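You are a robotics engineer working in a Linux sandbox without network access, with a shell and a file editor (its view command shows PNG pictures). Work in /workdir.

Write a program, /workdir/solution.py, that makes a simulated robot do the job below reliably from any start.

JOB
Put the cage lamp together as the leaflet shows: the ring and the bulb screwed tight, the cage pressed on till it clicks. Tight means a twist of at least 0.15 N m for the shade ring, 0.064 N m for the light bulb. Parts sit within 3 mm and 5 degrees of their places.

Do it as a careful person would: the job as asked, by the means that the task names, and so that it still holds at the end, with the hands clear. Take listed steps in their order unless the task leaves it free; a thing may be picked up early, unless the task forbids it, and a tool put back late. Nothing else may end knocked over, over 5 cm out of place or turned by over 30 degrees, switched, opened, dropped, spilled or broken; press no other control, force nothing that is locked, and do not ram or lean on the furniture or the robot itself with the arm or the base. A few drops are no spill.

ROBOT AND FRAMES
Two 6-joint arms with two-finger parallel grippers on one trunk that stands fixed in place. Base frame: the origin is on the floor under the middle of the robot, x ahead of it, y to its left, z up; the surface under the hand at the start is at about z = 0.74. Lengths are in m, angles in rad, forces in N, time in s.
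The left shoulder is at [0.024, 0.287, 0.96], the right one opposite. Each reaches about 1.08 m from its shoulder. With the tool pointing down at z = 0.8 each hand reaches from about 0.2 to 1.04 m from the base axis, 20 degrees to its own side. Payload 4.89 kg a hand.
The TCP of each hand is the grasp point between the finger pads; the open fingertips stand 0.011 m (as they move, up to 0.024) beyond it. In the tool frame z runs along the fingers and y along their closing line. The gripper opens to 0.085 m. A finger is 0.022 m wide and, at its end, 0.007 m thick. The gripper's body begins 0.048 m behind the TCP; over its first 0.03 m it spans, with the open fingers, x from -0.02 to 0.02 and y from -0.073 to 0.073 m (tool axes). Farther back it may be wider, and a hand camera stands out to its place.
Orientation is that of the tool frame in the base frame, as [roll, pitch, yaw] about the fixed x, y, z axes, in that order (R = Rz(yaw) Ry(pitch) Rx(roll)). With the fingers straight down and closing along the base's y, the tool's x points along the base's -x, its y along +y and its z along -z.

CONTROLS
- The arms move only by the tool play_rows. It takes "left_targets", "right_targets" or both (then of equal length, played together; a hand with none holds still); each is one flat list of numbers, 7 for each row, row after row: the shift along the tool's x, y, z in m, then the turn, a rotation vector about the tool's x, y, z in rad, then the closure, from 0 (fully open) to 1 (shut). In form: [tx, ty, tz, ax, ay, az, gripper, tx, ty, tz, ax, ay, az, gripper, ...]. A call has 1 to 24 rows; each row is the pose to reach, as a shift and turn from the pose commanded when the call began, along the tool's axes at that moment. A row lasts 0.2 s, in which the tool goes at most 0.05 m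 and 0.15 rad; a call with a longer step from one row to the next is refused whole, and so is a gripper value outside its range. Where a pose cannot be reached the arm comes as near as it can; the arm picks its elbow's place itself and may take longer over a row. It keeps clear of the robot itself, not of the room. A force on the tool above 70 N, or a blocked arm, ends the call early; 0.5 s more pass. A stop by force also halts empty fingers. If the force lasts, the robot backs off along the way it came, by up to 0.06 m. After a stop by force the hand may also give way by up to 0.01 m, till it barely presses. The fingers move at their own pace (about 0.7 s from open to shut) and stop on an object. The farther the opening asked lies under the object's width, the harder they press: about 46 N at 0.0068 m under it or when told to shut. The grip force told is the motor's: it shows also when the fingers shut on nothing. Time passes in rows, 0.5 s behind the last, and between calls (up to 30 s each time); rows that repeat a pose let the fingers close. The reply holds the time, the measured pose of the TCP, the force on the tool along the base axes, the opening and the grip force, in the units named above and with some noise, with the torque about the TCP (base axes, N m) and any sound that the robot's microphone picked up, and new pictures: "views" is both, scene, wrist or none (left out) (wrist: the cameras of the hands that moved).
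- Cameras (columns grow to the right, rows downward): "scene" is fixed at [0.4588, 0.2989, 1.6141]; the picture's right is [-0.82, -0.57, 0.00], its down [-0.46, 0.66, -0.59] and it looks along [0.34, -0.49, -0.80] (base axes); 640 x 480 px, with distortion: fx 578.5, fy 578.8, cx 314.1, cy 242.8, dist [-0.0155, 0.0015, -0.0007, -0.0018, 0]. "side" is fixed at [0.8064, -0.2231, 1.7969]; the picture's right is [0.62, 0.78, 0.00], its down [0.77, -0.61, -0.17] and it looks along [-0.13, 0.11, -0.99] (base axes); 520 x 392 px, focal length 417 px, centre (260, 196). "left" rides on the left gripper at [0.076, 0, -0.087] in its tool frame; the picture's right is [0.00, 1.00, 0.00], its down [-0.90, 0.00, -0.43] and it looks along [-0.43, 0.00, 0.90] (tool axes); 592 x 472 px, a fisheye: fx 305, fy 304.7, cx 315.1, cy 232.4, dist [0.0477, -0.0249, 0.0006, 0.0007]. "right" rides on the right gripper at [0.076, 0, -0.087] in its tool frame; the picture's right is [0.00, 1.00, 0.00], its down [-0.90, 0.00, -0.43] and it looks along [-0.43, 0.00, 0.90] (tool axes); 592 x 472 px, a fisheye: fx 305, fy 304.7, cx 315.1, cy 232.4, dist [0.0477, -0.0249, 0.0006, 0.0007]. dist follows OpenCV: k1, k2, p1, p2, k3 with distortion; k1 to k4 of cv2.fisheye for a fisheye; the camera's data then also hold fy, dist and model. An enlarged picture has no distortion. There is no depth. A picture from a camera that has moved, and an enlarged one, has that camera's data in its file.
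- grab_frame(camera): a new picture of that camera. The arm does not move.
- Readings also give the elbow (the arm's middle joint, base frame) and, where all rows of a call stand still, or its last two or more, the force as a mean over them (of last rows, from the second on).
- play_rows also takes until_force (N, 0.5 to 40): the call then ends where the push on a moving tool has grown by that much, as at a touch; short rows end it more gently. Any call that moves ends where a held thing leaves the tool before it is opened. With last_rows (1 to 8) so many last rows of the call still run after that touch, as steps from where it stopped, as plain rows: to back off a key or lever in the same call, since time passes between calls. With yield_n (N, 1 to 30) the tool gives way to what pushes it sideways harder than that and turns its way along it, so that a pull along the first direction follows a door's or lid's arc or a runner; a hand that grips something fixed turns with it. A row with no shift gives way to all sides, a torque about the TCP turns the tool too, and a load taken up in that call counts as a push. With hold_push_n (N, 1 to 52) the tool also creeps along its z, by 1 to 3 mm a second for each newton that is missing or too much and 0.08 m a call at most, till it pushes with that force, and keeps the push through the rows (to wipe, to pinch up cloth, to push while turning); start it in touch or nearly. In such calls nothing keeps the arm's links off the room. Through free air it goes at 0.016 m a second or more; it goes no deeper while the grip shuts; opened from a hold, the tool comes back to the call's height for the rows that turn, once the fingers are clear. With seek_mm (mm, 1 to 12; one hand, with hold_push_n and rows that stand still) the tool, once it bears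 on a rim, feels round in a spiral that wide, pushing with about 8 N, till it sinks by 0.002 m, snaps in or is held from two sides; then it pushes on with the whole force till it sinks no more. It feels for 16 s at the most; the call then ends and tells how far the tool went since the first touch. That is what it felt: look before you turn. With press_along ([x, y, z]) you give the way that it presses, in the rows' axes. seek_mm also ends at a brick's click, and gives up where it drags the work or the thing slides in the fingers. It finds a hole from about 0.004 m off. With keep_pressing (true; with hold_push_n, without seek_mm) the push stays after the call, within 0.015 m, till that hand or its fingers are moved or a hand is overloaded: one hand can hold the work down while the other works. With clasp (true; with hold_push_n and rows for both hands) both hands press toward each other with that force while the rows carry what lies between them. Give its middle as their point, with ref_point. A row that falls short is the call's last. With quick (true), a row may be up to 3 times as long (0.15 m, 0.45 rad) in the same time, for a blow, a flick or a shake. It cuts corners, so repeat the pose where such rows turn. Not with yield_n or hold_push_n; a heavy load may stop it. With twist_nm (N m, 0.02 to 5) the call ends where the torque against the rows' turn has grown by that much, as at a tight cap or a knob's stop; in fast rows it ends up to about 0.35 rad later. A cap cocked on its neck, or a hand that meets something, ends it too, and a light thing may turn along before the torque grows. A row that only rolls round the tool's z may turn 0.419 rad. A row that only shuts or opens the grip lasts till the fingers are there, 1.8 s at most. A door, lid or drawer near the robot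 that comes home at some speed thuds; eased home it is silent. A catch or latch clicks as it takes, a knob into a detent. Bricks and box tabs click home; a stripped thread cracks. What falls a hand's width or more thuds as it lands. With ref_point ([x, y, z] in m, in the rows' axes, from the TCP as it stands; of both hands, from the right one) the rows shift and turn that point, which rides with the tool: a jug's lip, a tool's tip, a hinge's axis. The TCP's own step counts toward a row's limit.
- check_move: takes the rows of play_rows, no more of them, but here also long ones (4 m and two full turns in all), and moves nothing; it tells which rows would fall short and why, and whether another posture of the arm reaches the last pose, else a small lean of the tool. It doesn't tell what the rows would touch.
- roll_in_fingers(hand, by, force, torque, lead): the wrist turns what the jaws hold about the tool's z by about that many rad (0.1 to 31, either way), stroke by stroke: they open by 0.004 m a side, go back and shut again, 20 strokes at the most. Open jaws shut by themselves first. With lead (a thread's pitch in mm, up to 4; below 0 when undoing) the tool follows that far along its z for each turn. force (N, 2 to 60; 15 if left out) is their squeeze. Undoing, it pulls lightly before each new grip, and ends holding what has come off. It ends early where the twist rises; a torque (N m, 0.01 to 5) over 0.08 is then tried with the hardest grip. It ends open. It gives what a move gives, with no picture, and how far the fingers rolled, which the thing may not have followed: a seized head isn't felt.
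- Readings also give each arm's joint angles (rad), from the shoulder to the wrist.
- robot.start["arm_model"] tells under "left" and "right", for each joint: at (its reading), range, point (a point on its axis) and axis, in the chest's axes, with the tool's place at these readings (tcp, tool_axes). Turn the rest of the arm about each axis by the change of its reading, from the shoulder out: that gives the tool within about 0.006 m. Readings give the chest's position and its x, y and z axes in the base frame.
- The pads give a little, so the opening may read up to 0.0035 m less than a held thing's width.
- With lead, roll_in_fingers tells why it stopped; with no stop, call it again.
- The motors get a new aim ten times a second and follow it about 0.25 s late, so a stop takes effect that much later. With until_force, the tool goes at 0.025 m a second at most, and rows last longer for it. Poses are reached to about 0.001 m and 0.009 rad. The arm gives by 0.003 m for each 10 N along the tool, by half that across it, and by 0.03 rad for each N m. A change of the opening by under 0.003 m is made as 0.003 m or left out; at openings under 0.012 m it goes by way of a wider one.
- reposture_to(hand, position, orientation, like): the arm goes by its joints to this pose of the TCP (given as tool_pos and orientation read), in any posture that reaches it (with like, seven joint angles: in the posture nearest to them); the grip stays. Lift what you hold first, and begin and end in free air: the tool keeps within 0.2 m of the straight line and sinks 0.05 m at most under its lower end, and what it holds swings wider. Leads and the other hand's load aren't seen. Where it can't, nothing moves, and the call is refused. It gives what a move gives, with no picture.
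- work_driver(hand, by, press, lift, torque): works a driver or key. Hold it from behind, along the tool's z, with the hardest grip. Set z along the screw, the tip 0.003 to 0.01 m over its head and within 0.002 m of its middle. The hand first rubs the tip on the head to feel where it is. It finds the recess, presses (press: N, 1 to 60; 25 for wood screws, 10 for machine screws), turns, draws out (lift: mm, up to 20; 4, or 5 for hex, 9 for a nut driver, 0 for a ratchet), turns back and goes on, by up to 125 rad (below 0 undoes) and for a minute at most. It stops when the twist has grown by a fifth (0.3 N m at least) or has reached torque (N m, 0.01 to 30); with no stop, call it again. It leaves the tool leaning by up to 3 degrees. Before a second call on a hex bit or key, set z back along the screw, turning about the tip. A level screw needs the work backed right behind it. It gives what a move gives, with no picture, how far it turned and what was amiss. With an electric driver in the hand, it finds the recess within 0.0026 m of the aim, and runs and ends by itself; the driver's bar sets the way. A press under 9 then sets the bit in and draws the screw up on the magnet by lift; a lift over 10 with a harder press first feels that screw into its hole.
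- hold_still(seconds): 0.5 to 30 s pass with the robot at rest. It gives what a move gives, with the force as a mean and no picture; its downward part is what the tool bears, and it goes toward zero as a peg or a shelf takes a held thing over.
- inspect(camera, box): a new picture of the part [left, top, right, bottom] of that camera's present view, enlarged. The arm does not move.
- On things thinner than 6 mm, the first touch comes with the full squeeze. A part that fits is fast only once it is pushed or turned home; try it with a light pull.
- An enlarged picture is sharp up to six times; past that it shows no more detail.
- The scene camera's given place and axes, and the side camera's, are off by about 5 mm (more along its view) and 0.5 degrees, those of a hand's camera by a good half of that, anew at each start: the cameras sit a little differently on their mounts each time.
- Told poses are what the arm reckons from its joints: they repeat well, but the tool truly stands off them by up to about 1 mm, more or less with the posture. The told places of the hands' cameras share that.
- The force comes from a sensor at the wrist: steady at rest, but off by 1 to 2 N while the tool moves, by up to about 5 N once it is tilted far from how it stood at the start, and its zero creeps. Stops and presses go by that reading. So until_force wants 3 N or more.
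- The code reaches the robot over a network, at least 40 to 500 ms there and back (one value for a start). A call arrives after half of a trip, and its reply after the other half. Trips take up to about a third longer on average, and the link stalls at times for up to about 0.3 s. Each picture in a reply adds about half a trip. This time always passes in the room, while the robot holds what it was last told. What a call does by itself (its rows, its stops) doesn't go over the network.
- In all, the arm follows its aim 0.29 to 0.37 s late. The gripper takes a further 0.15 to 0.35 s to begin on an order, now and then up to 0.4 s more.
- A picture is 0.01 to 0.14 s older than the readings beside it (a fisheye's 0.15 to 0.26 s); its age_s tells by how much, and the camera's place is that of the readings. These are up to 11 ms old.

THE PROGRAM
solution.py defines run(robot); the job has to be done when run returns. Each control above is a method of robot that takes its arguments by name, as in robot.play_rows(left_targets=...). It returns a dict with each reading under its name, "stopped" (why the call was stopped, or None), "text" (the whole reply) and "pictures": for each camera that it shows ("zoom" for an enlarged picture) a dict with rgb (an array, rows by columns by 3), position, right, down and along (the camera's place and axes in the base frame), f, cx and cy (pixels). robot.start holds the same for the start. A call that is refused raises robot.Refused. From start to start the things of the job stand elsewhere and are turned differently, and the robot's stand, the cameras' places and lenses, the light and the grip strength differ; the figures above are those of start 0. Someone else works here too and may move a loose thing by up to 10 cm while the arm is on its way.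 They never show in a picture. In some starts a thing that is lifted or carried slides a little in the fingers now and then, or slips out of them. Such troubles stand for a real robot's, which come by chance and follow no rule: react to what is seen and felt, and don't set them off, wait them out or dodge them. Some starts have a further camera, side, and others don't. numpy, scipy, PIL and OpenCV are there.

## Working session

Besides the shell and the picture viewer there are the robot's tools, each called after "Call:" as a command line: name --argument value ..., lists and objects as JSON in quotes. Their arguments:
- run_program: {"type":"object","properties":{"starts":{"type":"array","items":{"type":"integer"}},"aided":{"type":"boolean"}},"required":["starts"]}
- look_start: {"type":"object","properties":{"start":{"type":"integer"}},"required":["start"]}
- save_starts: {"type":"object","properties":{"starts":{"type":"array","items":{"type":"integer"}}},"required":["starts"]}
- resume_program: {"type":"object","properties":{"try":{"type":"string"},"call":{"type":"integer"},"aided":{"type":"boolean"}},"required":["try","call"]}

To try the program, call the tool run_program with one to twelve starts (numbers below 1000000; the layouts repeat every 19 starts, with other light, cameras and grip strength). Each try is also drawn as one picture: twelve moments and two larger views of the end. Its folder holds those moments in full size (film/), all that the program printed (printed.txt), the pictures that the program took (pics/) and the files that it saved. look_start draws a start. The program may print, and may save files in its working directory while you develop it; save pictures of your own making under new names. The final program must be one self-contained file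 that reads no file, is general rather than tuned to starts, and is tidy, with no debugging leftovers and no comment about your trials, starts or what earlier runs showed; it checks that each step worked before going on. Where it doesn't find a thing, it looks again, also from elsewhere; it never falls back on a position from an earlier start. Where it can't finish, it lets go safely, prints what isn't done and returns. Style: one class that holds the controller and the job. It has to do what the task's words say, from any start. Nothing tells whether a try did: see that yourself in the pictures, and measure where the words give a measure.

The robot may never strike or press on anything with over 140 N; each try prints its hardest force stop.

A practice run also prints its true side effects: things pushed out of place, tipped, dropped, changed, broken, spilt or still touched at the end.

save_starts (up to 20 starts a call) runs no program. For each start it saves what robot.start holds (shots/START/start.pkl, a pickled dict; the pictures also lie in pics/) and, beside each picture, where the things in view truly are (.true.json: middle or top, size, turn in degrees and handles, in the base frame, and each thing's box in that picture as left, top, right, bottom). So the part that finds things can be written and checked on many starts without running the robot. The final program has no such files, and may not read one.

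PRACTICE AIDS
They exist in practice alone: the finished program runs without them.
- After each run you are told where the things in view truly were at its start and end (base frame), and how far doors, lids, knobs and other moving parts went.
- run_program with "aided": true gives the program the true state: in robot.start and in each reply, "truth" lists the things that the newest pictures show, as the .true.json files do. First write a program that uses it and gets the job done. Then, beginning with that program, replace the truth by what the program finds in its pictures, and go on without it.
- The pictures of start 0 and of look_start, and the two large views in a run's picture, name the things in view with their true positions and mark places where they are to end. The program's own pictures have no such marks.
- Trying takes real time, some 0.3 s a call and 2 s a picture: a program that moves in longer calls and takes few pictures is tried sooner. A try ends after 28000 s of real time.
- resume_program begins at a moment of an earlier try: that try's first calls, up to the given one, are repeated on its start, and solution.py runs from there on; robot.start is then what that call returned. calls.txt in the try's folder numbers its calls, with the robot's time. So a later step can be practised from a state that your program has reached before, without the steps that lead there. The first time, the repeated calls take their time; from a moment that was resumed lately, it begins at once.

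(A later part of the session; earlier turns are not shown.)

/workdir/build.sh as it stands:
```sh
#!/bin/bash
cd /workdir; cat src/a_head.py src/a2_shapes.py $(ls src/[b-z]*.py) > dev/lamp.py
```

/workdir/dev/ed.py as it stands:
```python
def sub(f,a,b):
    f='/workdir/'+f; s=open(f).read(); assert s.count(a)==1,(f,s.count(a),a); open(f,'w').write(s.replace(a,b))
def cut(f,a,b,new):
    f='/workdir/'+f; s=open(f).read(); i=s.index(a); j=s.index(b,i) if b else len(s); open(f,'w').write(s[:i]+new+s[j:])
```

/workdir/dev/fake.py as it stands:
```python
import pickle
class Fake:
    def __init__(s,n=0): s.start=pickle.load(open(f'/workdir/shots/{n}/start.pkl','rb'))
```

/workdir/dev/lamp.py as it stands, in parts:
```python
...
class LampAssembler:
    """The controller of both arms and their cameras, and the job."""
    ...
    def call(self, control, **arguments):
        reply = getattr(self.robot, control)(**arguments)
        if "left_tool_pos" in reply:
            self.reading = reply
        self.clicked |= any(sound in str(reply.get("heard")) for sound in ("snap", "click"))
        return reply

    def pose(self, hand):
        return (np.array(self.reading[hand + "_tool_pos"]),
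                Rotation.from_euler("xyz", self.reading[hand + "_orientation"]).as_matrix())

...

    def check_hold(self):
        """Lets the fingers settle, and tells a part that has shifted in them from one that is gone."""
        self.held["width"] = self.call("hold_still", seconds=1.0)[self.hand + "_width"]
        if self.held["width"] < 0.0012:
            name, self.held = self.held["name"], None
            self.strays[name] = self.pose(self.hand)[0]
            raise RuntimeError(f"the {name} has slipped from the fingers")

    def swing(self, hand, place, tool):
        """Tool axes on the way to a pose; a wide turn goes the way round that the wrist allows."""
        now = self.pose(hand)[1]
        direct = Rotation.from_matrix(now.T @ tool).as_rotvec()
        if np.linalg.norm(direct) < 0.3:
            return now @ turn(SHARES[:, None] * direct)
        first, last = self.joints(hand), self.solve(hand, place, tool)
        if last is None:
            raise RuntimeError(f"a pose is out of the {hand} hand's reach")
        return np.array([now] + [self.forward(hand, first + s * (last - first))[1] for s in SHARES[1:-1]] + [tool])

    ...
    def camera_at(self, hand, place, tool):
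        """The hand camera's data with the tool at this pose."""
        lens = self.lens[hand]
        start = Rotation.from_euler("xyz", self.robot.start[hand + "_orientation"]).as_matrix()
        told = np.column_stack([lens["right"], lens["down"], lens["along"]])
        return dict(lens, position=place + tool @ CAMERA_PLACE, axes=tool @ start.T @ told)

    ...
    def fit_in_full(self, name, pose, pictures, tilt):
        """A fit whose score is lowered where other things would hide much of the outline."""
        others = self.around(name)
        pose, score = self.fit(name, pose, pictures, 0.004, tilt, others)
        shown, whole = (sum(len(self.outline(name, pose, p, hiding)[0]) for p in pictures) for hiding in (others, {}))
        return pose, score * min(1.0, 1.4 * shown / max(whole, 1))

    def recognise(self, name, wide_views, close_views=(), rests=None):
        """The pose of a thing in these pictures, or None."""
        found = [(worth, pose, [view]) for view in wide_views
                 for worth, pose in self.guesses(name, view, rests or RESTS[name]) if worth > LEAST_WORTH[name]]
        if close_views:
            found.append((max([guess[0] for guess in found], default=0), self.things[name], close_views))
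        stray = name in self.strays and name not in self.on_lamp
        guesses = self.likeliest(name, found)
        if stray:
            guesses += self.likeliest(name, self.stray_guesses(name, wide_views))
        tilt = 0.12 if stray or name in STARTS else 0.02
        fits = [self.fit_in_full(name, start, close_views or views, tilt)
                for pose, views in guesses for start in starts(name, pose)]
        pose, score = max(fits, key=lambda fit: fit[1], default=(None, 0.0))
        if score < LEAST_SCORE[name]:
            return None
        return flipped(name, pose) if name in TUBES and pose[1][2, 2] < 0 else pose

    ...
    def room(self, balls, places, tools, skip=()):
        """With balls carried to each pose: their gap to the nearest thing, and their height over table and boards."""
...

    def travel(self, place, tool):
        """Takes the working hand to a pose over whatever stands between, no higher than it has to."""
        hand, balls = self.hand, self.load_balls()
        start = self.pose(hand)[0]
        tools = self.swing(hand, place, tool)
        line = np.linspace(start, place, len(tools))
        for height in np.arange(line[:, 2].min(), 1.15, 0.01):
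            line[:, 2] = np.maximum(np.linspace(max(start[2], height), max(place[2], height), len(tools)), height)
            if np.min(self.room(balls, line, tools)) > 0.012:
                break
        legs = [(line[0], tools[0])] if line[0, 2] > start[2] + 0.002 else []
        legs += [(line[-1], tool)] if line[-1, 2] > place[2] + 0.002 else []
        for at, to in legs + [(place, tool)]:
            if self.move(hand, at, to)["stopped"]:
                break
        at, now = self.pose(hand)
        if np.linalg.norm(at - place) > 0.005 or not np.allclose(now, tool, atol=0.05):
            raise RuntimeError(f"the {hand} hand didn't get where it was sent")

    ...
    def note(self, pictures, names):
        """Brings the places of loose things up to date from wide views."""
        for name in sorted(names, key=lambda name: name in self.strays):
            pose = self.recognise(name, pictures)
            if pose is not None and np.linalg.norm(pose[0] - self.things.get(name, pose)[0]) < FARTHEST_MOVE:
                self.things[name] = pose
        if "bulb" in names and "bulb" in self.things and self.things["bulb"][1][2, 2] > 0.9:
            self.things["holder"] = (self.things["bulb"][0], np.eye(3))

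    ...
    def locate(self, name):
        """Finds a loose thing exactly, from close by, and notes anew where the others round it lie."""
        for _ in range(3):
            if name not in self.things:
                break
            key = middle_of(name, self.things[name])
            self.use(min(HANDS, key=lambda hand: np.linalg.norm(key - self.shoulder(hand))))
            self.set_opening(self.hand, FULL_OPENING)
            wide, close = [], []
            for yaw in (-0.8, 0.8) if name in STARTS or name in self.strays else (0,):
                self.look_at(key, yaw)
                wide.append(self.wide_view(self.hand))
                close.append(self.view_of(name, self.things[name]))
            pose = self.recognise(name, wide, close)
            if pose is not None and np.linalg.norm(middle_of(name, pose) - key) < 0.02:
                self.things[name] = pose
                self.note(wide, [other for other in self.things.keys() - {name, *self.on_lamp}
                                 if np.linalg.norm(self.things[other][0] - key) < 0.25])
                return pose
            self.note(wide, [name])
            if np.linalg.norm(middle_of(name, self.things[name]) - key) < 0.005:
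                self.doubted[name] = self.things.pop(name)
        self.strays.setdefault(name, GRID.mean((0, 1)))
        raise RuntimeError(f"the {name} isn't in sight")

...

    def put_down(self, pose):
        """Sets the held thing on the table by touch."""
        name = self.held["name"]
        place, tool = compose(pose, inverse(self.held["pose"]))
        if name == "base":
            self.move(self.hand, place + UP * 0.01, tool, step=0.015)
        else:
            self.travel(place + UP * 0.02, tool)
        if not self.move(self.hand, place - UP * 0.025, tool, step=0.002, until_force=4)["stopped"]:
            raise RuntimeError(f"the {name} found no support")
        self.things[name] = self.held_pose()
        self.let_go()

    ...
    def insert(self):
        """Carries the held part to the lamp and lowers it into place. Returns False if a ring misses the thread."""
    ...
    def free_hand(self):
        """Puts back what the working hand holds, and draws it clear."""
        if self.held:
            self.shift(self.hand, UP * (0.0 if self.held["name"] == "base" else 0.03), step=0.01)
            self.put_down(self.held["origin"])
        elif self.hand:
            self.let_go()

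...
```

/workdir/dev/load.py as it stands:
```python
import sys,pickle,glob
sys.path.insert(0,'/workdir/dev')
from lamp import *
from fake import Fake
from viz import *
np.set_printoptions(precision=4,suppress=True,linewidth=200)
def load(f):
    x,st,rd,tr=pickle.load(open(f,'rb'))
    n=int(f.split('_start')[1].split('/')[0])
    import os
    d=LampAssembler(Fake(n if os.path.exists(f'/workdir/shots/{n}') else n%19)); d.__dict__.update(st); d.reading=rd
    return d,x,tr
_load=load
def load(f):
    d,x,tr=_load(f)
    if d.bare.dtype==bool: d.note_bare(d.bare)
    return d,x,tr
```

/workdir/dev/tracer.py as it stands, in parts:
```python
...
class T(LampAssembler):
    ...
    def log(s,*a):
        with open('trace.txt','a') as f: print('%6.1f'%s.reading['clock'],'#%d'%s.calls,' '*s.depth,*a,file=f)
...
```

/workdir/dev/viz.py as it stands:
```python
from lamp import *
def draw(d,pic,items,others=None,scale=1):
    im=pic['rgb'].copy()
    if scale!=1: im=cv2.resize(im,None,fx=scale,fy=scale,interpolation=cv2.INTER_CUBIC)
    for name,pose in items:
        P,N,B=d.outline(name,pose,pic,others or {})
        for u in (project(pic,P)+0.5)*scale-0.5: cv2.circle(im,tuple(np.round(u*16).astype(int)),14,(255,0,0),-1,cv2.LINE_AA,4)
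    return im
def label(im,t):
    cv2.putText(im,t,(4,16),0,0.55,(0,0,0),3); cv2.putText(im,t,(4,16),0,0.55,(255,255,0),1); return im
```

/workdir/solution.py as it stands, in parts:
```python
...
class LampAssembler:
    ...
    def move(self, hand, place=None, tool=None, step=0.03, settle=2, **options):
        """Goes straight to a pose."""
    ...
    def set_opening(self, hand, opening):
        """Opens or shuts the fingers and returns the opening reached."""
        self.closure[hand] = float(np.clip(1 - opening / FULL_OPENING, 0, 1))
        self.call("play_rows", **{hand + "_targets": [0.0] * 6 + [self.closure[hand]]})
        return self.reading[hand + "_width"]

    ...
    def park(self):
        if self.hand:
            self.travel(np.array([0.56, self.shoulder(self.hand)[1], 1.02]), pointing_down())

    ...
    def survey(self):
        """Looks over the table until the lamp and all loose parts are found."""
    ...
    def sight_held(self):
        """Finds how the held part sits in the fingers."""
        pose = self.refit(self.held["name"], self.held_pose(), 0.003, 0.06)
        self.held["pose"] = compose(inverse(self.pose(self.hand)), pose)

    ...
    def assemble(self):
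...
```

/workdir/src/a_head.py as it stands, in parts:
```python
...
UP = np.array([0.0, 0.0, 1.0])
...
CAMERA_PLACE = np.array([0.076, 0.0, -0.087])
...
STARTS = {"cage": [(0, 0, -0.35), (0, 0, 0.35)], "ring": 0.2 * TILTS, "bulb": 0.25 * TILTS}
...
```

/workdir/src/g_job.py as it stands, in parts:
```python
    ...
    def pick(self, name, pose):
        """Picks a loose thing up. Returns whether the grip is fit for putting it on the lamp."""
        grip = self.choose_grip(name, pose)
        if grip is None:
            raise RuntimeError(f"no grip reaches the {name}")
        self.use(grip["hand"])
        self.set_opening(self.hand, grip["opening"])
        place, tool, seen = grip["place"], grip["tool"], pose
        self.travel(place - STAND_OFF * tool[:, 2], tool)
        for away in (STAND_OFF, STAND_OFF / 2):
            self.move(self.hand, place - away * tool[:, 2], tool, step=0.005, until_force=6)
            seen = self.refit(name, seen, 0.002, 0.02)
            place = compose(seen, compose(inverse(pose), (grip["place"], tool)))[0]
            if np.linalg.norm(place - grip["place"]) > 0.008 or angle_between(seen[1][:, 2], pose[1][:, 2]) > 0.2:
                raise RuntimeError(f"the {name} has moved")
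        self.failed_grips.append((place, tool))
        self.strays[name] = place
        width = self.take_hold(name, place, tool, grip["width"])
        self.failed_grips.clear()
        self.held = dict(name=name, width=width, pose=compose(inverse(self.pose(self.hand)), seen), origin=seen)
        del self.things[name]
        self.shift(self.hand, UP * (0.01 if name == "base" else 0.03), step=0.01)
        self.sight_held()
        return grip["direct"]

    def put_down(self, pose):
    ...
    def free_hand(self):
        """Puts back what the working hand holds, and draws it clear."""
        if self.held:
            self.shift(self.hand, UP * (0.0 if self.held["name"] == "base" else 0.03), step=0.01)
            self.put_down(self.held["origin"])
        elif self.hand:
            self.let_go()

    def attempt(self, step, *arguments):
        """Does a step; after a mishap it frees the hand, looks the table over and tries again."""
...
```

View /workdir/v/a.png

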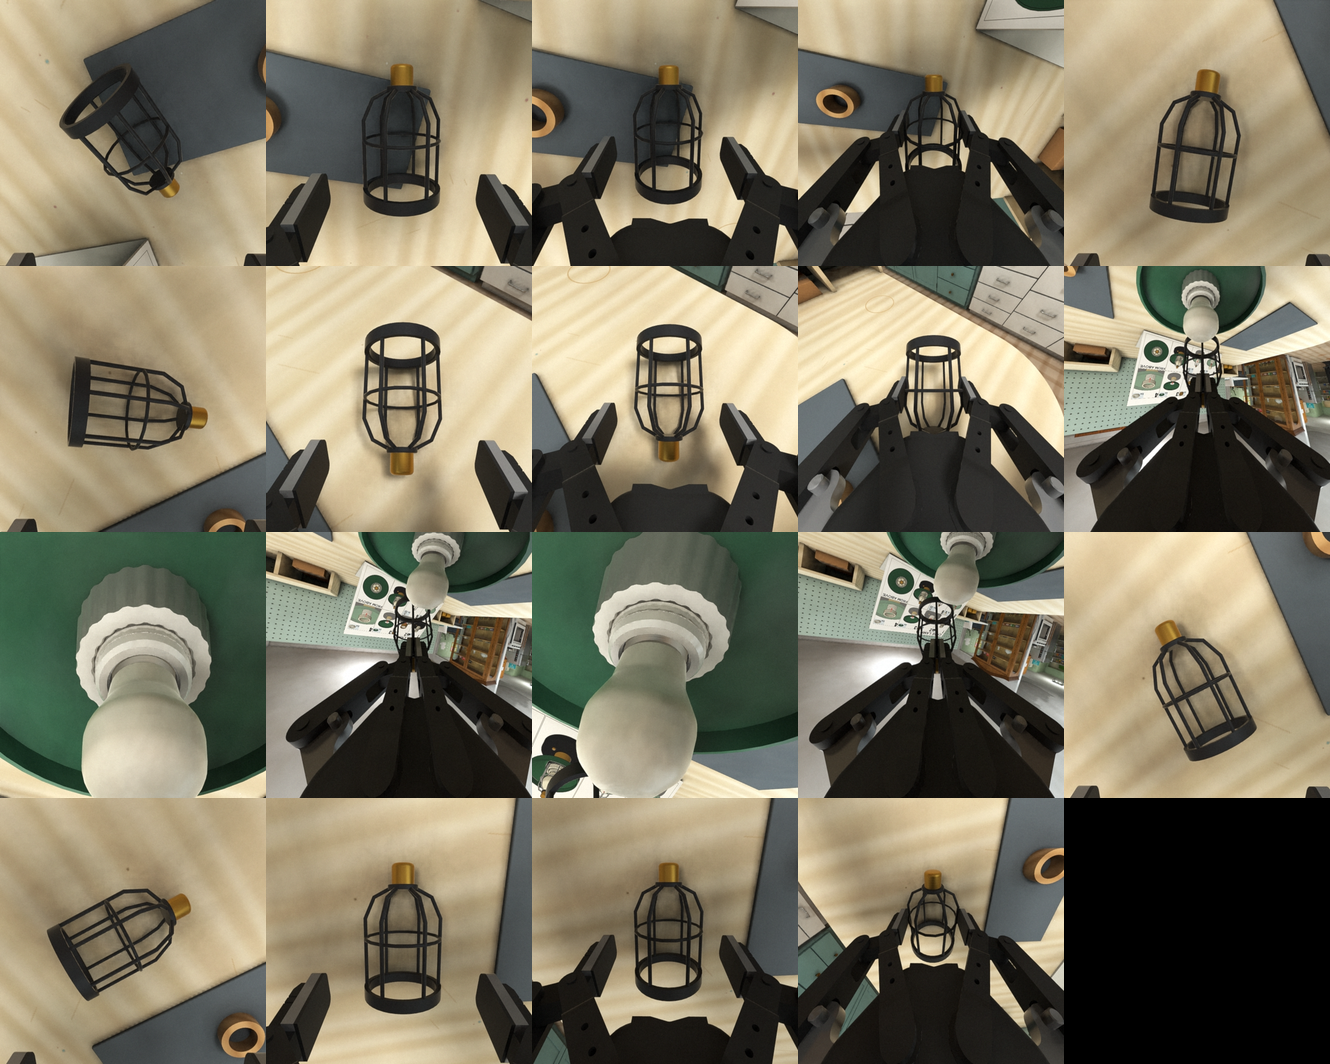

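```bash
cd /workdir && python - <<'EOF'
import sys,json; sys.path.insert(0,'dev')
from load import *
from PIL import Image
d=LampAssembler(Fake(12))
cam=d.camera_at('left',np.zeros(3),np.eye(3))['axes']
def pic(n):
    j=json.load(open(f'runs/026_start3071/pics/{n}_zoom.json')); ax=np.column_stack([j['right'],j['down'],j['along']]); tool=ax@cam.T
    return dict(j,rgb=np.array(Image.open(f'runs/026_start3071/pics/{n}_zoom.png').convert('RGB')),position=np.array(j['position']),axes=ax,tool=tool,place=np.array(j['position'])-tool@CAMERA_PLACE,opening=0.085)
a,b=pic('052'),pic('055'); pose=(np.array([0.836,0.065,0.74]),np.eye(3))
for name,v in (('a',[a]),('b',[b]),('both',[a,b])):
    p,s=d.fit_in_full('base',pose,v,0.02); print(name,p[0],round(s,2))
EOF
```

```text
a [0.8373 0.0676 0.7402] 0.79
b [0.8346 0.0663 0.7403] 0.77
both [0.8367 0.0671 0.7372] 0.29
```

```bash
cd /workdir && cat > /tmp/e.py <<'EOF'
from ed import *
A,H,B,C,D,E,F,G=['src/'+n+'.py' for n in 'a2_shapes a_head b_motion c_fit d_find e_plan f_look g_job'.split()]
sub(D,'''    def recognise(self, name, wide_views''','''    def is_stray(self, name):
        """Whether a loose part has been handled or missed, so that it may lie any way up."""
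        return name in self.strays and name not in self.on_lamp

    def recognise(self, name, wide_views''')
sub(D,"        stray = name in self.strays and name not in self.on_lamp\n","")
sub(D,"        if stray:\n","        if self.is_stray(name):\n")
sub(D,"tilt = 0.12 if stray or name in STARTS","tilt = 0.12 if self.is_stray(name) or name in STARTS")
sub(F,"if name in STARTS or name in self.strays else (0,)","if name in STARTS or self.is_stray(name) else (0,)")
sub(F,"key=lambda name: name in self.strays):","key=self.is_stray):")
cut(B,"    def check_hold(self):","    def swing(",'''    def check_hold(self):
        """Lets the fingers settle, and tells whether the part is gone or has slid too far to go on with."""
        name, before = self.held["name"], self.held["width"]
        self.held["width"] = self.call("hold_still", seconds=1.0)[self.hand + "_width"]
        if self.held["width"] < 0.0012:
            self.held, self.strays[name] = None, self.pose(self.hand)[0]
            raise RuntimeError(f"the {name} has slipped from the fingers")
        if self.held["width"] < before - 0.005:
            raise RuntimeError(f"the {name} has slid in the fingers")

''')
sub(E,'''    def travel(self, place, tool):
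        """Takes the working hand to a pose over whatever stands between, no higher than it has to."""''',
'''    def travel(self, place, tool, sag=0.0):
        """Takes the working hand to a pose over whatever stands between, no higher than it has to.

        The load may hang lower than thought by sag; the pose then need only be met that nearly.
        """''')
sub(E,"self.room(balls, line, tools)) > 0.012","self.room(balls, line - sag * UP, tools)) > 0.012")
sub(E,"np.linalg.norm(at - place) > 0.005 or","np.linalg.norm(at - place) > 0.005 + sag or")
sub(G,'''    def put_down(self, pose):
        """Sets the held thing on the table by touch."""''','''    def put_down(self, pose, sag=0.0):
        """Sets the held thing on the table by touch; it may hang lower than thought by sag."""''')
sub(G,"self.travel(place + UP * 0.02, tool)","self.travel(place + UP * (0.02 + sag), tool, sag)")
sub(G,'self.put_down(self.held["origin"])','self.put_down(self.held["origin"], sag=0.04)')
EOF
PYTHONPATH=dev python /tmp/e.py && ./build.sh && awk 'length>120{print FILENAME":"FNR": "$0}' src/*.py; cat dev/dropper.py; grep -h "hold 0" runs/027_*/trace.txt runs/021_*/trace.txt | awk '{print $4}' | sort | uniq -c | sort -k2 | awk '{printf "%s:%s ", $2,$1}'; grep -h -A1 "check_hold" runs/01[5-9]_*/trace.txt runs/021_*/trace.txt | cut -c1-140 | head -40
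```

```text
import sys
sys.path.insert(0,'/workdir/dev')
from tracer import *
class D(T):
    todo=None; left=None; flip=True
    def insert(s):
        name=s.held['name']
        if s.todo is None:
            s.rng=np.random.default_rng(int(s.robot.start['pictures']['left']['rgb'].sum())%9973)
            s.todo=list(PARTS); s.flip=s.rng.random()<FLIP
        if name=='ring' and s.flip:
            s.flip=False; s.turn_over()
        elif name in s.todo:
            s.todo.remove(name); s.left=s.rng.integers(3,20)
        try: return super().insert()
        finally: s.left=None
    def play(s,hand,poses,**o):
        if s.left is None: return super().play(hand,poses,**o)
        if s.left>=len(poses)-2:
            s.left-=len(poses)-2; return super().play(hand,poses,**o)
        n=s.left; s.left=None; h=s.held; name=h['name']
        if n: super().play(hand,poses[:n],**o)
        s.closure[hand]=float(np.clip(1-(h['width']+0.008)/0.085,0,1)); s.held=None
        super().play(hand,poses[n:n+4]); at=s.pose(hand)[0]
        s.shift(hand,UP*0.04); s.set_opening(hand,0.0); s.held=h
        s.call('grab_frame',camera='scene'); s.log('DROP',name,at.round(2),s.truth.get(TN[name][0]))
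        s.check_hold()
    def line_up(s,*a):
        s.left=None; return super().line_up(*a)
PARTS=['sleeve','shade','ring','bulb','cage']; FLIP=0.5
def run(robot):
    D(robot).assemble()
0.0015:3 0.0023:2 0.0025:1 0.003:1 0.0032:1 0.0035:1 0.0036:5 0.0384:2 0.0385:1 0.0387:1 0.0388:5 0.0389:5 0.0443:1 0.0444:6 0.0448:6 0.0451:5 0.0452:5 0.0454:1 0.0456:14 0.0459:6 0.046:7 0.0461:10 0.0464:1 0.0483:2 0.0484:3 0.0485:1 0.0486:2 0.0487:2 0.0488:4 0.0489:1 0.0527:1 0.0528:5 0.0529:1 0.0531:4 0.0532:12 0.0533:1 0.0535:3 0.0536:8 0.054:21 0.0541:4 0.064:1 0.0641:1 0.0643:1 0.0644:2 0.0647:2 0.0648:5 0.0649:1 0.065:1  735.3 #374     check_hold
 736.9 #375      !! check_hold the cage has slipped from the fingers
 736.9 #375     !! insert the cage has slipped from the fingers
--
 800.2 #404     check_hold
 801.9 #406      refit cage FAILED 0.27
--
 807.6 #409    check_hold
 810.6 #411      stop: ['stopped in row 4 (right hand): the force on the tool changed by as much as was asked; the commanded pose now l'] [0
--
 669.9 #338     check_hold
 671.6 #339      !! check_hold the cage has slipped from the fingers
 671.6 #339     !! insert the cage has slipped from the fingers
--
 173.3 #98    check_hold
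 174.9 #99     !! check_hold the sleeve has slipped from the fingers
 174.9 #99    !! insert the sleeve has slipped from the fingers
--
 129.4 #76    check_hold
 131.0 #77     !! check_hold the sleeve has slipped from the fingers
 131.0 #77    !! pick the sleeve has slipped from the fingers
--
 221.0 #133    check_hold
 222.6 #134     !! check_hold the shade has slipped from the fingers
 222.6 #134    !! insert the shade has slipped from the fingers
--
 274.2 #162    check_hold
 275.8 #163     !! check_hold the shade has slipped from the fingers
 275.8 #163    !! insert the shade has slipped from the fingers
--
 188.3 #104    check_hold
 189.8 #105     !! check_hold the sleeve has slipped from the fingers
 189.8 #105    !! insert the sleeve has slipped from the fingers
```

Call:
save_starts --starts '[64]'

```text
shots/64: start.pkl, pics/000_scene.true.json, pics/000_right.true.json, pics/000_left.true.json, pics/000_side.true.json
```

```bash
cd /workdir && cat > /tmp/e.py <<'EOF'
from ed import *
G='src/g_job.py'
sub(G,"        self.failed_grips.clear()\n","")
sub(G,"""        self.sight_held()
        return grip["direct"]""","""        self.sight_held()
        self.failed_grips.clear()
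        return grip["direct"]""")
EOF
PYTHONPATH=dev python /tmp/e.py && ./build.sh && cat > dev/resumer.py <<'EOF'
import sys
sys.path.insert(0,'/workdir/dev')
from tracer import *
class Proxy:
    def __init__(s,robot,n): s.robot=robot; s.start=pickle.load(open(f'/workdir/shots/{n}/start.pkl','rb'))
    def __getattr__(s,k): return getattr(s.robot,k)
def run(robot):
    d=T(Proxy(robot,64))
    x,st,rd,tr=pickle.load(open('/workdir/runs/027_start64/0714_refit_fail.pkl','rb'))
    d.__dict__.update(st); d.reading=rd
    d.free_hand(); d.survey()
    print(d.attempt(d.press_cage)); d.park()
EOF
cp dev/resumer.py solution.py; sed -n '356,362p' runs/027_start64/calls.txt
```

```text
356 708.8 s play_rows
357 710.2 s play_rows
358 712.9 s play_rows
359 714.6 s hold_still
360 714.9 s inspect
361 717.5 s play_rows
362 719.2 s play_rows
```

Call:
resume_program --try "027_start64" --call 360 --aided true

```text
start 64: the program ran to its end; ended at 909 s after 86 calls; force stops 0; side effects: none; picture: runs/029_start64/film.png
truly, at the start (base frame, m): lamp base middle [0.844, 0.092, 0.781], turned 69.0 degrees; brass sleeve middle [0.748, 0.34, 0.761], turned -88.0 degrees; enamel shade middle [0.883, 0.345, 0.764], turned -88.0 degrees; shade ring middle [0.835, -0.236, 0.753], turned 2.0 degrees; light bulb middle [0.693, -0.197, 0.763], turned -166.0 degrees; wire cage middle [0.956, -0.16, 0.776], turned -174.0 degrees; shade board middle [0.838, 0.344, 0.743], turned -88.0 degrees; bulb board middle [0.832, -0.165, 0.752], turned -97.0 degrees
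truly, at the end (base frame, m): lamp base middle [0.758, 0.026, 0.781], turned 72.0 degrees; brass sleeve middle [0.757, 0.025, 0.779], turned -91.0 degrees; enamel shade middle [0.758, 0.026, 0.812], turned 173.0 degrees; shade ring middle [0.758, 0.026, 0.806], turned -11.0 degrees; light bulb middle [0.758, 0.026, 0.838], turned -157.0 degrees; wire cage middle [0.758, 0.026, 0.852], turned 119.0 degrees; shade board middle [0.838, 0.344, 0.743], turned -88.0 degrees
True
```

```bash
cd /workdir && cp dev/solution_v1.py solution.py; d=$(ls -d runs/028*); echo $d; head -32 $d/trace.txt | cut -c1-220
```

```text
ls: cannot access 'runs/028*': No such file or directory
head: cannot open '/trace.txt' for reading: No such file or directory
```

```bash
cd /workdir; cmp solution.py dev/solution_v1.py && echo "solution.py = v1"; head -30 runs/029_start64/trace.txt | cut -c1-220; diff dev/solution_v1.py dev/lamp.py
```

```text
solution.py = v1
 714.6 #0  free_hand
 717.1 #1   put_down
 722.5 #3      stop: ['stopped in row 15 (right hand): the force on the tool changed by as much as was asked; the commanded pose now '] [0.9566, -0.1608, 0.8102] [1.0, 0.6, 1.5] 0.01 0.0571 None
 726.2 #5  survey
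 737.0 #11    recognise shade 0.46 (array([0.759, 0.025, 0.794]), 'err [-0.5 -0.3 -0.4] tilt 0.2/0')
 737.0 #11    recognise holder 0.65 (array([ 0.832, -0.166,  0.747]), '')
 737.0 #11    recognise cage 0.52 (array([ 0.963, -0.21 ,  0.787]), 'err [-0.7  0.5  0.2] tilt 101.5/103')
 755.0 #13  press_cage
 755.0 #13   put_on cage
 755.0 #13    locate cage
 765.2 #20      recognise cage 0.51 (array([ 0.965, -0.21 ,  0.787]), 'err [ 1.2  0.2 -1.3] tilt 102.6/103')
 765.2 #20      recognise holder 0.79 (array([ 0.833, -0.165,  0.745]), '')
 765.2 #20    pick cage
 765.2 #20      grip cage ('right', 'cost 3.15', 'direct', False, 'w', 0.0638, 0.082, 'z', array([ 0.12,  0.05, -0.99]), 'x', array([-0.14,  0.99,  0.04]), 'lean 1.83') 0.3s
 784.3 #24      refit cage 0.51 d [-0.7  0.1  0. ] 0.1 err [ 0.5  0.4 -1.2] tilt 102.5/103
 787.9 #26      refit cage 0.54 d [ 0.   0.2 -0. ] 0.1 err [ 0.5  0.6 -1.3] tilt 102.6/103
 798.2 #31      hold 0.0641 [0.7, 1.0, 0.5]
 800.3 #33      refit cage 0.57 d [ 0.1  0.2 -0.4] 0.6 err [ 0.1  0.8 -1.2] tilt 102.0/103
 800.3 #33     grip cage ('right', 'cost 1.59', 'direct', True, 'w', 0.0638, 0.082, 'z', array([ 0.54, -0.57, -0.61]), 'x', array([ 0.42, -0.44,  0.79]), 'lean 0.87') 0.3s
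 800.3 #33    put_down
 807.8 #35       stop: ['stopped in row 17 (right hand): the force on the tool changed by as much as was asked; the commanded pose now '] [0.83, -0.3197, 0.7676] [0.2, 0.6, 1.5] 0.01 0.0636 None
 811.4 #37    locate cage
 819.1 #44      recognise cage 0.57 (array([ 0.863, -0.358,  0.781]), 'err [-0.  -0.  -1.1] tilt 102.7/103')
 819.1 #44      recognise holder 0.83 (array([ 0.832, -0.165,  0.745]), '')
 819.1 #44    pick cage
 819.1 #44      grip cage ('right', 'cost 1.61', 'direct', True, 'w', 0.0638, 0.082, 'z', array([ 0.55, -0.58, -0.6 ]), 'x', array([ 0.41, -0.44,  0.8 ]), 'lean 0.87') 0.2s
 834.9 #48      refit cage 0.57 d [0.9 0.2 0.2] 0.1 err [ 0.9  0.2 -1.1] tilt 102.8/103
 838.3 #50      refit cage 0.58 d [0.2 0.  0.1] 0.1 err [ 1.1  0.3 -0.9] tilt 102.7/103
 848.6 #55      hold 0.0647 [2.1, 4.8, 1.4]
 850.7 #57      refit cage 0.56 d [ 0.9  0.5 -0.2] 0.0 err [ 1.1 -0.2 -1.1] tilt 102.7/103
388c388,389
<         """Lets the fingers settle, and tells a part that has shifted in them from one that is gone."""
---
>         """Lets the fingers settle, and tells whether the part is gone or has slid too far to go on with."""
>         name, before = self.held["name"], self.held["width"]
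391,392c392
<             name, self.held = self.held["name"], None
<             self.strays[name] = self.pose(self.hand)[0]
---
>             self.held, self.strays[name] = None, self.pose(self.hand)[0]
393a394,395
>         if self.held["width"] < before - 0.005:
>             raise RuntimeError(f"the {name} has slid in the fingers")
811a814,817
>     def is_stray(self, name):
>         """Whether a loose part has been handled or missed, so that it may lie any way up."""
>         return name in self.strays and name not in self.on_lamp
> 
818d823
<         stray = name in self.strays and name not in self.on_lamp
820c825
<         if stray:
---
>         if self.is_stray(name):
822c827
<         tilt = 0.12 if stray or name in STARTS else 0.02
---
>         tilt = 0.12 if self.is_stray(name) or name in STARTS else 0.02
915,916c920,924
<     def travel(self, place, tool):
<         """Takes the working hand to a pose over whatever stands between, no higher than it has to."""
---
>     def travel(self, place, tool, sag=0.0):
>         """Takes the working hand to a pose over whatever stands between, no higher than it has to.
> 
>         The load may hang lower than thought by sag; the pose then need only be met that nearly.
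>         """
923c931
<             if np.min(self.room(balls, line, tools)) > 0.012:
---
>             if np.min(self.room(balls, line - sag * UP, tools)) > 0.012:
931c939
<         if np.linalg.norm(at - place) > 0.005 or not np.allclose(now, tool, atol=0.05):
---
>         if np.linalg.norm(at - place) > 0.005 + sag or not np.allclose(now, tool, atol=0.05):
1077c1085
<         for name in sorted(names, key=lambda name: name in self.strays):
---
>         for name in sorted(names, key=self.is_stray):
1143c1151
<             for yaw in (-0.8, 0.8) if name in STARTS or name in self.strays else (0,):
---
>             for yaw in (-0.8, 0.8) if name in STARTS or self.is_stray(name) else (0,):
1246d1253
<         self.failed_grips.clear()
1250a1258
>         self.failed_grips.clear()
1253,1254c1261,1262
<     def put_down(self, pose):
<         """Sets the held thing on the table by touch."""
---
>     def put_down(self, pose, sag=0.0):
>         """Sets the held thing on the table by touch; it may hang lower than thought by sag."""
1260c1268
<             self.travel(place + UP * 0.02, tool)
---
>             self.travel(place + UP * (0.02 + sag), tool, sag)
1446c1454
<             self.put_down(self.held["origin"])
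---
>             self.put_down(self.held["origin"], sag=0.04)
```

```bash
cd /workdir && cat > dev/slider.py <<'EOF'
import sys
sys.path.insert(0,'/workdir/dev')
from tracer import *
SLIDE={'base':(0.03,0.035),'sleeve':(0.005,0.014),'shade':(0.002,0.007),'ring':(0.002,0.007),'bulb':(0.008,0.024),'cage':(0.02,0.044)}
class S(T):
    todo=None
    def take_hold(s,name,place,tool,width):
        w=super().take_hold(name,place,tool,width)
        if s.todo is None:
            s.rng=np.random.default_rng(int(s.robot.start['pictures']['left']['rgb'].sum())%9973)
            s.todo={'base':1,'sleeve':1,'shade':1,'ring':1,'bulb':1,'cage':2}
        s.armed=name if s.todo[name] and (name=='base' or name not in s.on_lamp) else None
        return w
    armed=None
    def shift(s,hand,by,**o):
        if s.armed and s.held:
            name,s.armed=s.armed,None; s.todo[name]-=1; h,s.held=s.held,None
            d=s.rng.uniform(*SLIDE[name])
            s.set_opening(hand,h['width']+0.006)
            super().shift(hand,-d*s.pose(hand)[1][:,2],step=0.01); s.set_opening(hand,0.0); s.move(hand,settle=2)
            s.log('SLIDE',name,'%.3f'%d,s.reading[hand+'_width']); s.held=h
        return super().shift(hand,by,**o)
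def run(robot):
    S(robot).assemble()
EOF
cp dev/slider.py solution.py
```

```text
(no output)
```

Call:
run_program --starts '[3071,64,5,9,13,16]' --aided true

```text
start 3071: the program ran to its end; ended at 1192 s after 564 calls; force stops 0; side effects: none; picture: runs/030_start3071/film.png
truly, at the start (base frame, m): lamp base middle [0.876, 0.088, 0.781], turned 111.0 degrees; brass sleeve middle [0.738, 0.363, 0.761], turned -92.0 degrees; enamel shade middle [0.902, 0.326, 0.764], turned 70.0 degrees; shade ring middle [0.747, -0.143, 0.755], turned 77.0 degrees; light bulb middle [0.838, -0.23, 0.762], turned 162.0 degrees; wire cage middle [0.933, -0.156, 0.8], turned 6.0 degrees; shade board middle [0.828, 0.359, 0.743], turned -92.0 degrees; bulb board middle [0.834, -0.166, 0.752], turned -84.0 degrees
truly, at the end (base frame, m): lamp base middle [0.738, 0.037, 0.781], turned 110.0 degrees; brass sleeve middle [0.738, 0.036, 0.779], turned -94.0 degrees; enamel shade middle [0.739, 0.036, 0.812], turned -36.0 degrees; shade ring middle [0.738, 0.037, 0.806], turned 68.0 degrees; light bulb middle [0.738, 0.037, 0.838], turned -111.0 degrees; wire cage middle [0.738, 0.037, 0.852], turned 0.0 degrees; shade board middle [0.828, 0.359, 0.743], turned -92.0 degrees
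Trouble: the base has slipped from the fingers.
Trouble: the bulb has slid in the fingers.
Trouble: the bulb has slid in the fingers.
Trouble: the cage has slid in the fingers.
Trouble: the cage has slid in the fingers.
The lamp is put together.

start 64: the program ran to its end; ended at 1130 s after 534 calls; force stops 0; side effects: none; picture: runs/030_start64/film.png
truly, at the start (base frame, m): lamp base middle [0.844, 0.092, 0.781], turned 69.0 degrees; brass sleeve middle [0.748, 0.34, 0.761], turned -88.0 degrees; enamel shade middle [0.883, 0.345, 0.764], turned -88.0 degrees; shade ring middle [0.835, -0.236, 0.753], turned 2.0 degrees; light bulb middle [0.693, -0.197, 0.763], turned -166.0 degrees; wire cage middle [0.956, -0.16, 0.776], turned -174.0 degrees; shade board middle [0.838, 0.344, 0.743], turned -88.0 degrees; bulb board middle [0.832, -0.165, 0.752], turned -97.0 degrees
truly, at the end (base frame, m): lamp base middle [0.745, 0.025, 0.781], turned 70.0 degrees; brass sleeve middle [0.744, 0.024, 0.779], turned -84.0 degrees; enamel shade middle [0.746, 0.025, 0.812], turned 171.0 degrees; shade ring middle [0.745, 0.025, 0.806], turned -5.0 degrees; light bulb middle [0.745, 0.025, 0.838], turned -133.0 degrees; wire cage middle [0.745, 0.025, 0.852], turned 123.0 degrees; shade board middle [0.838, 0.344, 0.743], turned -88.0 degrees
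Trouble: the base has slipped from the fingers.
Trouble: the sleeve is no longer where it was.
Trouble: the cage has slipped from the fingers.
Trouble: the cage has slid in the fingers.
The lamp is put together.

start 5: the program ran to its end; ended at 1259 s after 551 calls; force stops 0; side effects: none; picture: runs/030_start5/film.png
truly, at the start (base frame, m): lamp base middle [0.868, 0.038, 0.781], turned 33.0 degrees; brass sleeve middle [0.772, 0.305, 0.761], turned -6.0 degrees; enamel shade middle [0.901, 0.286, 0.764], turned -175.0 degrees; shade ring middle [0.704, -0.254, 0.755], turned -121.0 degrees; light bulb middle [0.845, -0.253, 0.765], turned 135.0 degrees; wire cage middle [0.982, -0.187, 0.774], turned 127.0 degrees; bulb board middle [0.83, -0.22, 0.752], turned -90.0 degrees; shade board middle [0.814, 0.298, 0.743], turned -88.0 degrees
truly, at the end (base frame, m): lamp base middle [0.763, 0.002, 0.781], turned 32.0 degrees; brass sleeve middle [0.762, 0.001, 0.779], turned -7.0 degrees; enamel shade middle [0.764, 0.001, 0.812], turned 81.0 degrees; shade ring middle [0.763, 0.002, 0.806], turned -130.0 degrees; light bulb middle [0.763, 0.002, 0.838], turned -158.0 degrees; wire cage middle [0.763, 0.002, 0.852], turned 121.0 degrees; shade board middle [0.814, 0.298, 0.743], turned -88.0 degrees; bulb board middle [0.829, -0.22, 0.752], turned -90.0 degrees
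Trouble: the base has slipped from the fingers.
Trouble: the cage has slid in the fingers.
Trouble: the cage has slid in the fingers.
The lamp is put together.

start 9: the program ran to its end; ended at 1112 s after 554 calls; force stops 0; side effects: none; picture: runs/030_start9/film.png
truly, at the start (base frame, m): lamp base middle [0.862, 0.079, 0.781], turned 30.0 degrees; brass sleeve middle [0.735, 0.3, 0.761], turned -90.0 degrees; enamel shade middle [0.893, 0.297, 0.764], turned 126.0 degrees; shade ring middle [0.727, -0.268, 0.755], turned -61.0 degrees; light bulb middle [0.845, -0.348, 0.76], turned -79.0 degrees; wire cage middle [0.936, -0.175, 0.776], turned -154.0 degrees; bulb board middle [0.83, -0.22, 0.752], turned -90.0 degrees
truly, at the end (base frame, m): lamp base middle [0.761, 0.021, 0.781], turned 26.0 degrees; brass sleeve middle [0.761, 0.021, 0.779], turned -94.0 degrees; enamel shade middle [0.762, 0.021, 0.812], turned 15.0 degrees; shade ring middle [0.761, 0.021, 0.806], turned -86.0 degrees; light bulb middle [0.761, 0.021, 0.838], turned 31.0 degrees; wire cage middle [0.761, 0.021, 0.852], turned 121.0 degrees; shade board middle [0.825, 0.3, 0.743], turned -90.0 degrees; bulb board middle [0.83, -0.22, 0.752], turned -90.0 degrees
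Trouble: the base has slipped from the fingers.
Trouble: the bulb has slipped from the fingers.
Trouble: the cage has slid in the fingers.
Trouble: the cage has slid in the fingers.
The lamp is put together.

start 13: the program ran to its end; ended at 831 s after 427 calls; force stops 0; side effects: none; picture: runs/030_start13/film.png
truly, at the start (base frame, m): lamp base middle [0.811, -0.032, 0.781], turned -129.0 degrees; brass sleeve middle [0.693, 0.203, 0.761], turned -81.0 degrees; enamel shade middle [0.832, 0.205, 0.764], turned -10.0 degrees; shade ring middle [0.738, -0.303, 0.755], turned 78.0 degrees; light bulb middle [0.806, -0.388, 0.763], turned -43.0 degrees; wire cage middle [0.881, -0.391, 0.773], turned -1.0 degrees; bulb board middle [0.804, -0.328, 0.752], turned -87.0 degrees; shade board middle [0.782, 0.216, 0.743], turned -81.0 degrees
truly, at the end (base frame, m): lamp base middle [0.766, -0.007, 0.781], turned -132.0 degrees; brass sleeve middle [0.766, -0.007, 0.779], turned -80.0 degrees; enamel shade middle [0.766, -0.006, 0.812], turned -116.0 degrees; shade ring middle [0.766, -0.007, 0.806], turned 71.0 degrees; light bulb middle [0.966, -0.106, 0.76], turned 16.0 degrees; wire cage middle [0.881, -0.392, 0.773], turned -1.0 degrees; bulb board middle [0.804, -0.328, 0.752], turned -87.0 degrees; shade board middle [0.782, 0.216, 0.743], turned -81.0 degrees
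Trouble: the base has slipped from the fingers.
Trouble: the shade has slipped from the fingers.
Trouble: the bulb has slipped from the fingers.
Trouble: a thing lies out of reach.
Trouble: the bulb isn't in sight.
Trouble: a thing lies out of reach.
Trouble: the bulb isn't in sight.
Trouble: the bulb isn't in sight.
Trouble: a thing lies out of reach.
Not done: screwing in the bulb, pressing on the cage.

start 16: the program ran to its end; ended at 1193 s after 592 calls; force stops 0; side effects: none; picture: runs/030_start16/film.png
truly, at the start (base frame, m): lamp base middle [0.851, -0.205, 0.781], turned -169.0 degrees; brass sleeve middle [0.736, 0.128, 0.761], turned 152.0 degrees; enamel shade middle [0.886, 0.139, 0.764], turned -81.0 degrees; shade ring middle [0.759, -0.443, 0.753], turned -177.0 degrees; light bulb middle [0.805, -0.366, 0.765], turned -130.0 degrees; wire cage middle [0.944, -0.446, 0.773], turned 20.0 degrees; shade board middle [0.827, 0.153, 0.743], turned -94.0 degrees; bulb board middle [0.847, -0.375, 0.752], turned -89.0 degrees
truly, at the end (base frame, m): lamp base middle [0.724, -0.063, 0.781], turned -166.0 degrees; brass sleeve middle [0.724, -0.063, 0.779], turned 151.0 degrees; enamel shade middle [0.725, -0.063, 0.812], turned 165.0 degrees; shade ring middle [0.724, -0.063, 0.806], turned -154.0 degrees; light bulb middle [0.724, -0.063, 0.838], turned -154.0 degrees; wire cage middle [0.724, -0.063, 0.852], turned 125.0 degrees; bulb board middle [0.847, -0.375, 0.752], turned -89.0 degrees
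Trouble: the base has slipped from the fingers.
Trouble: the cage has slid in the fingers.
Trouble: the cage has slid in the fingers.
Trouble: the cage has slipped from the fingers.
The lamp is put together.
```

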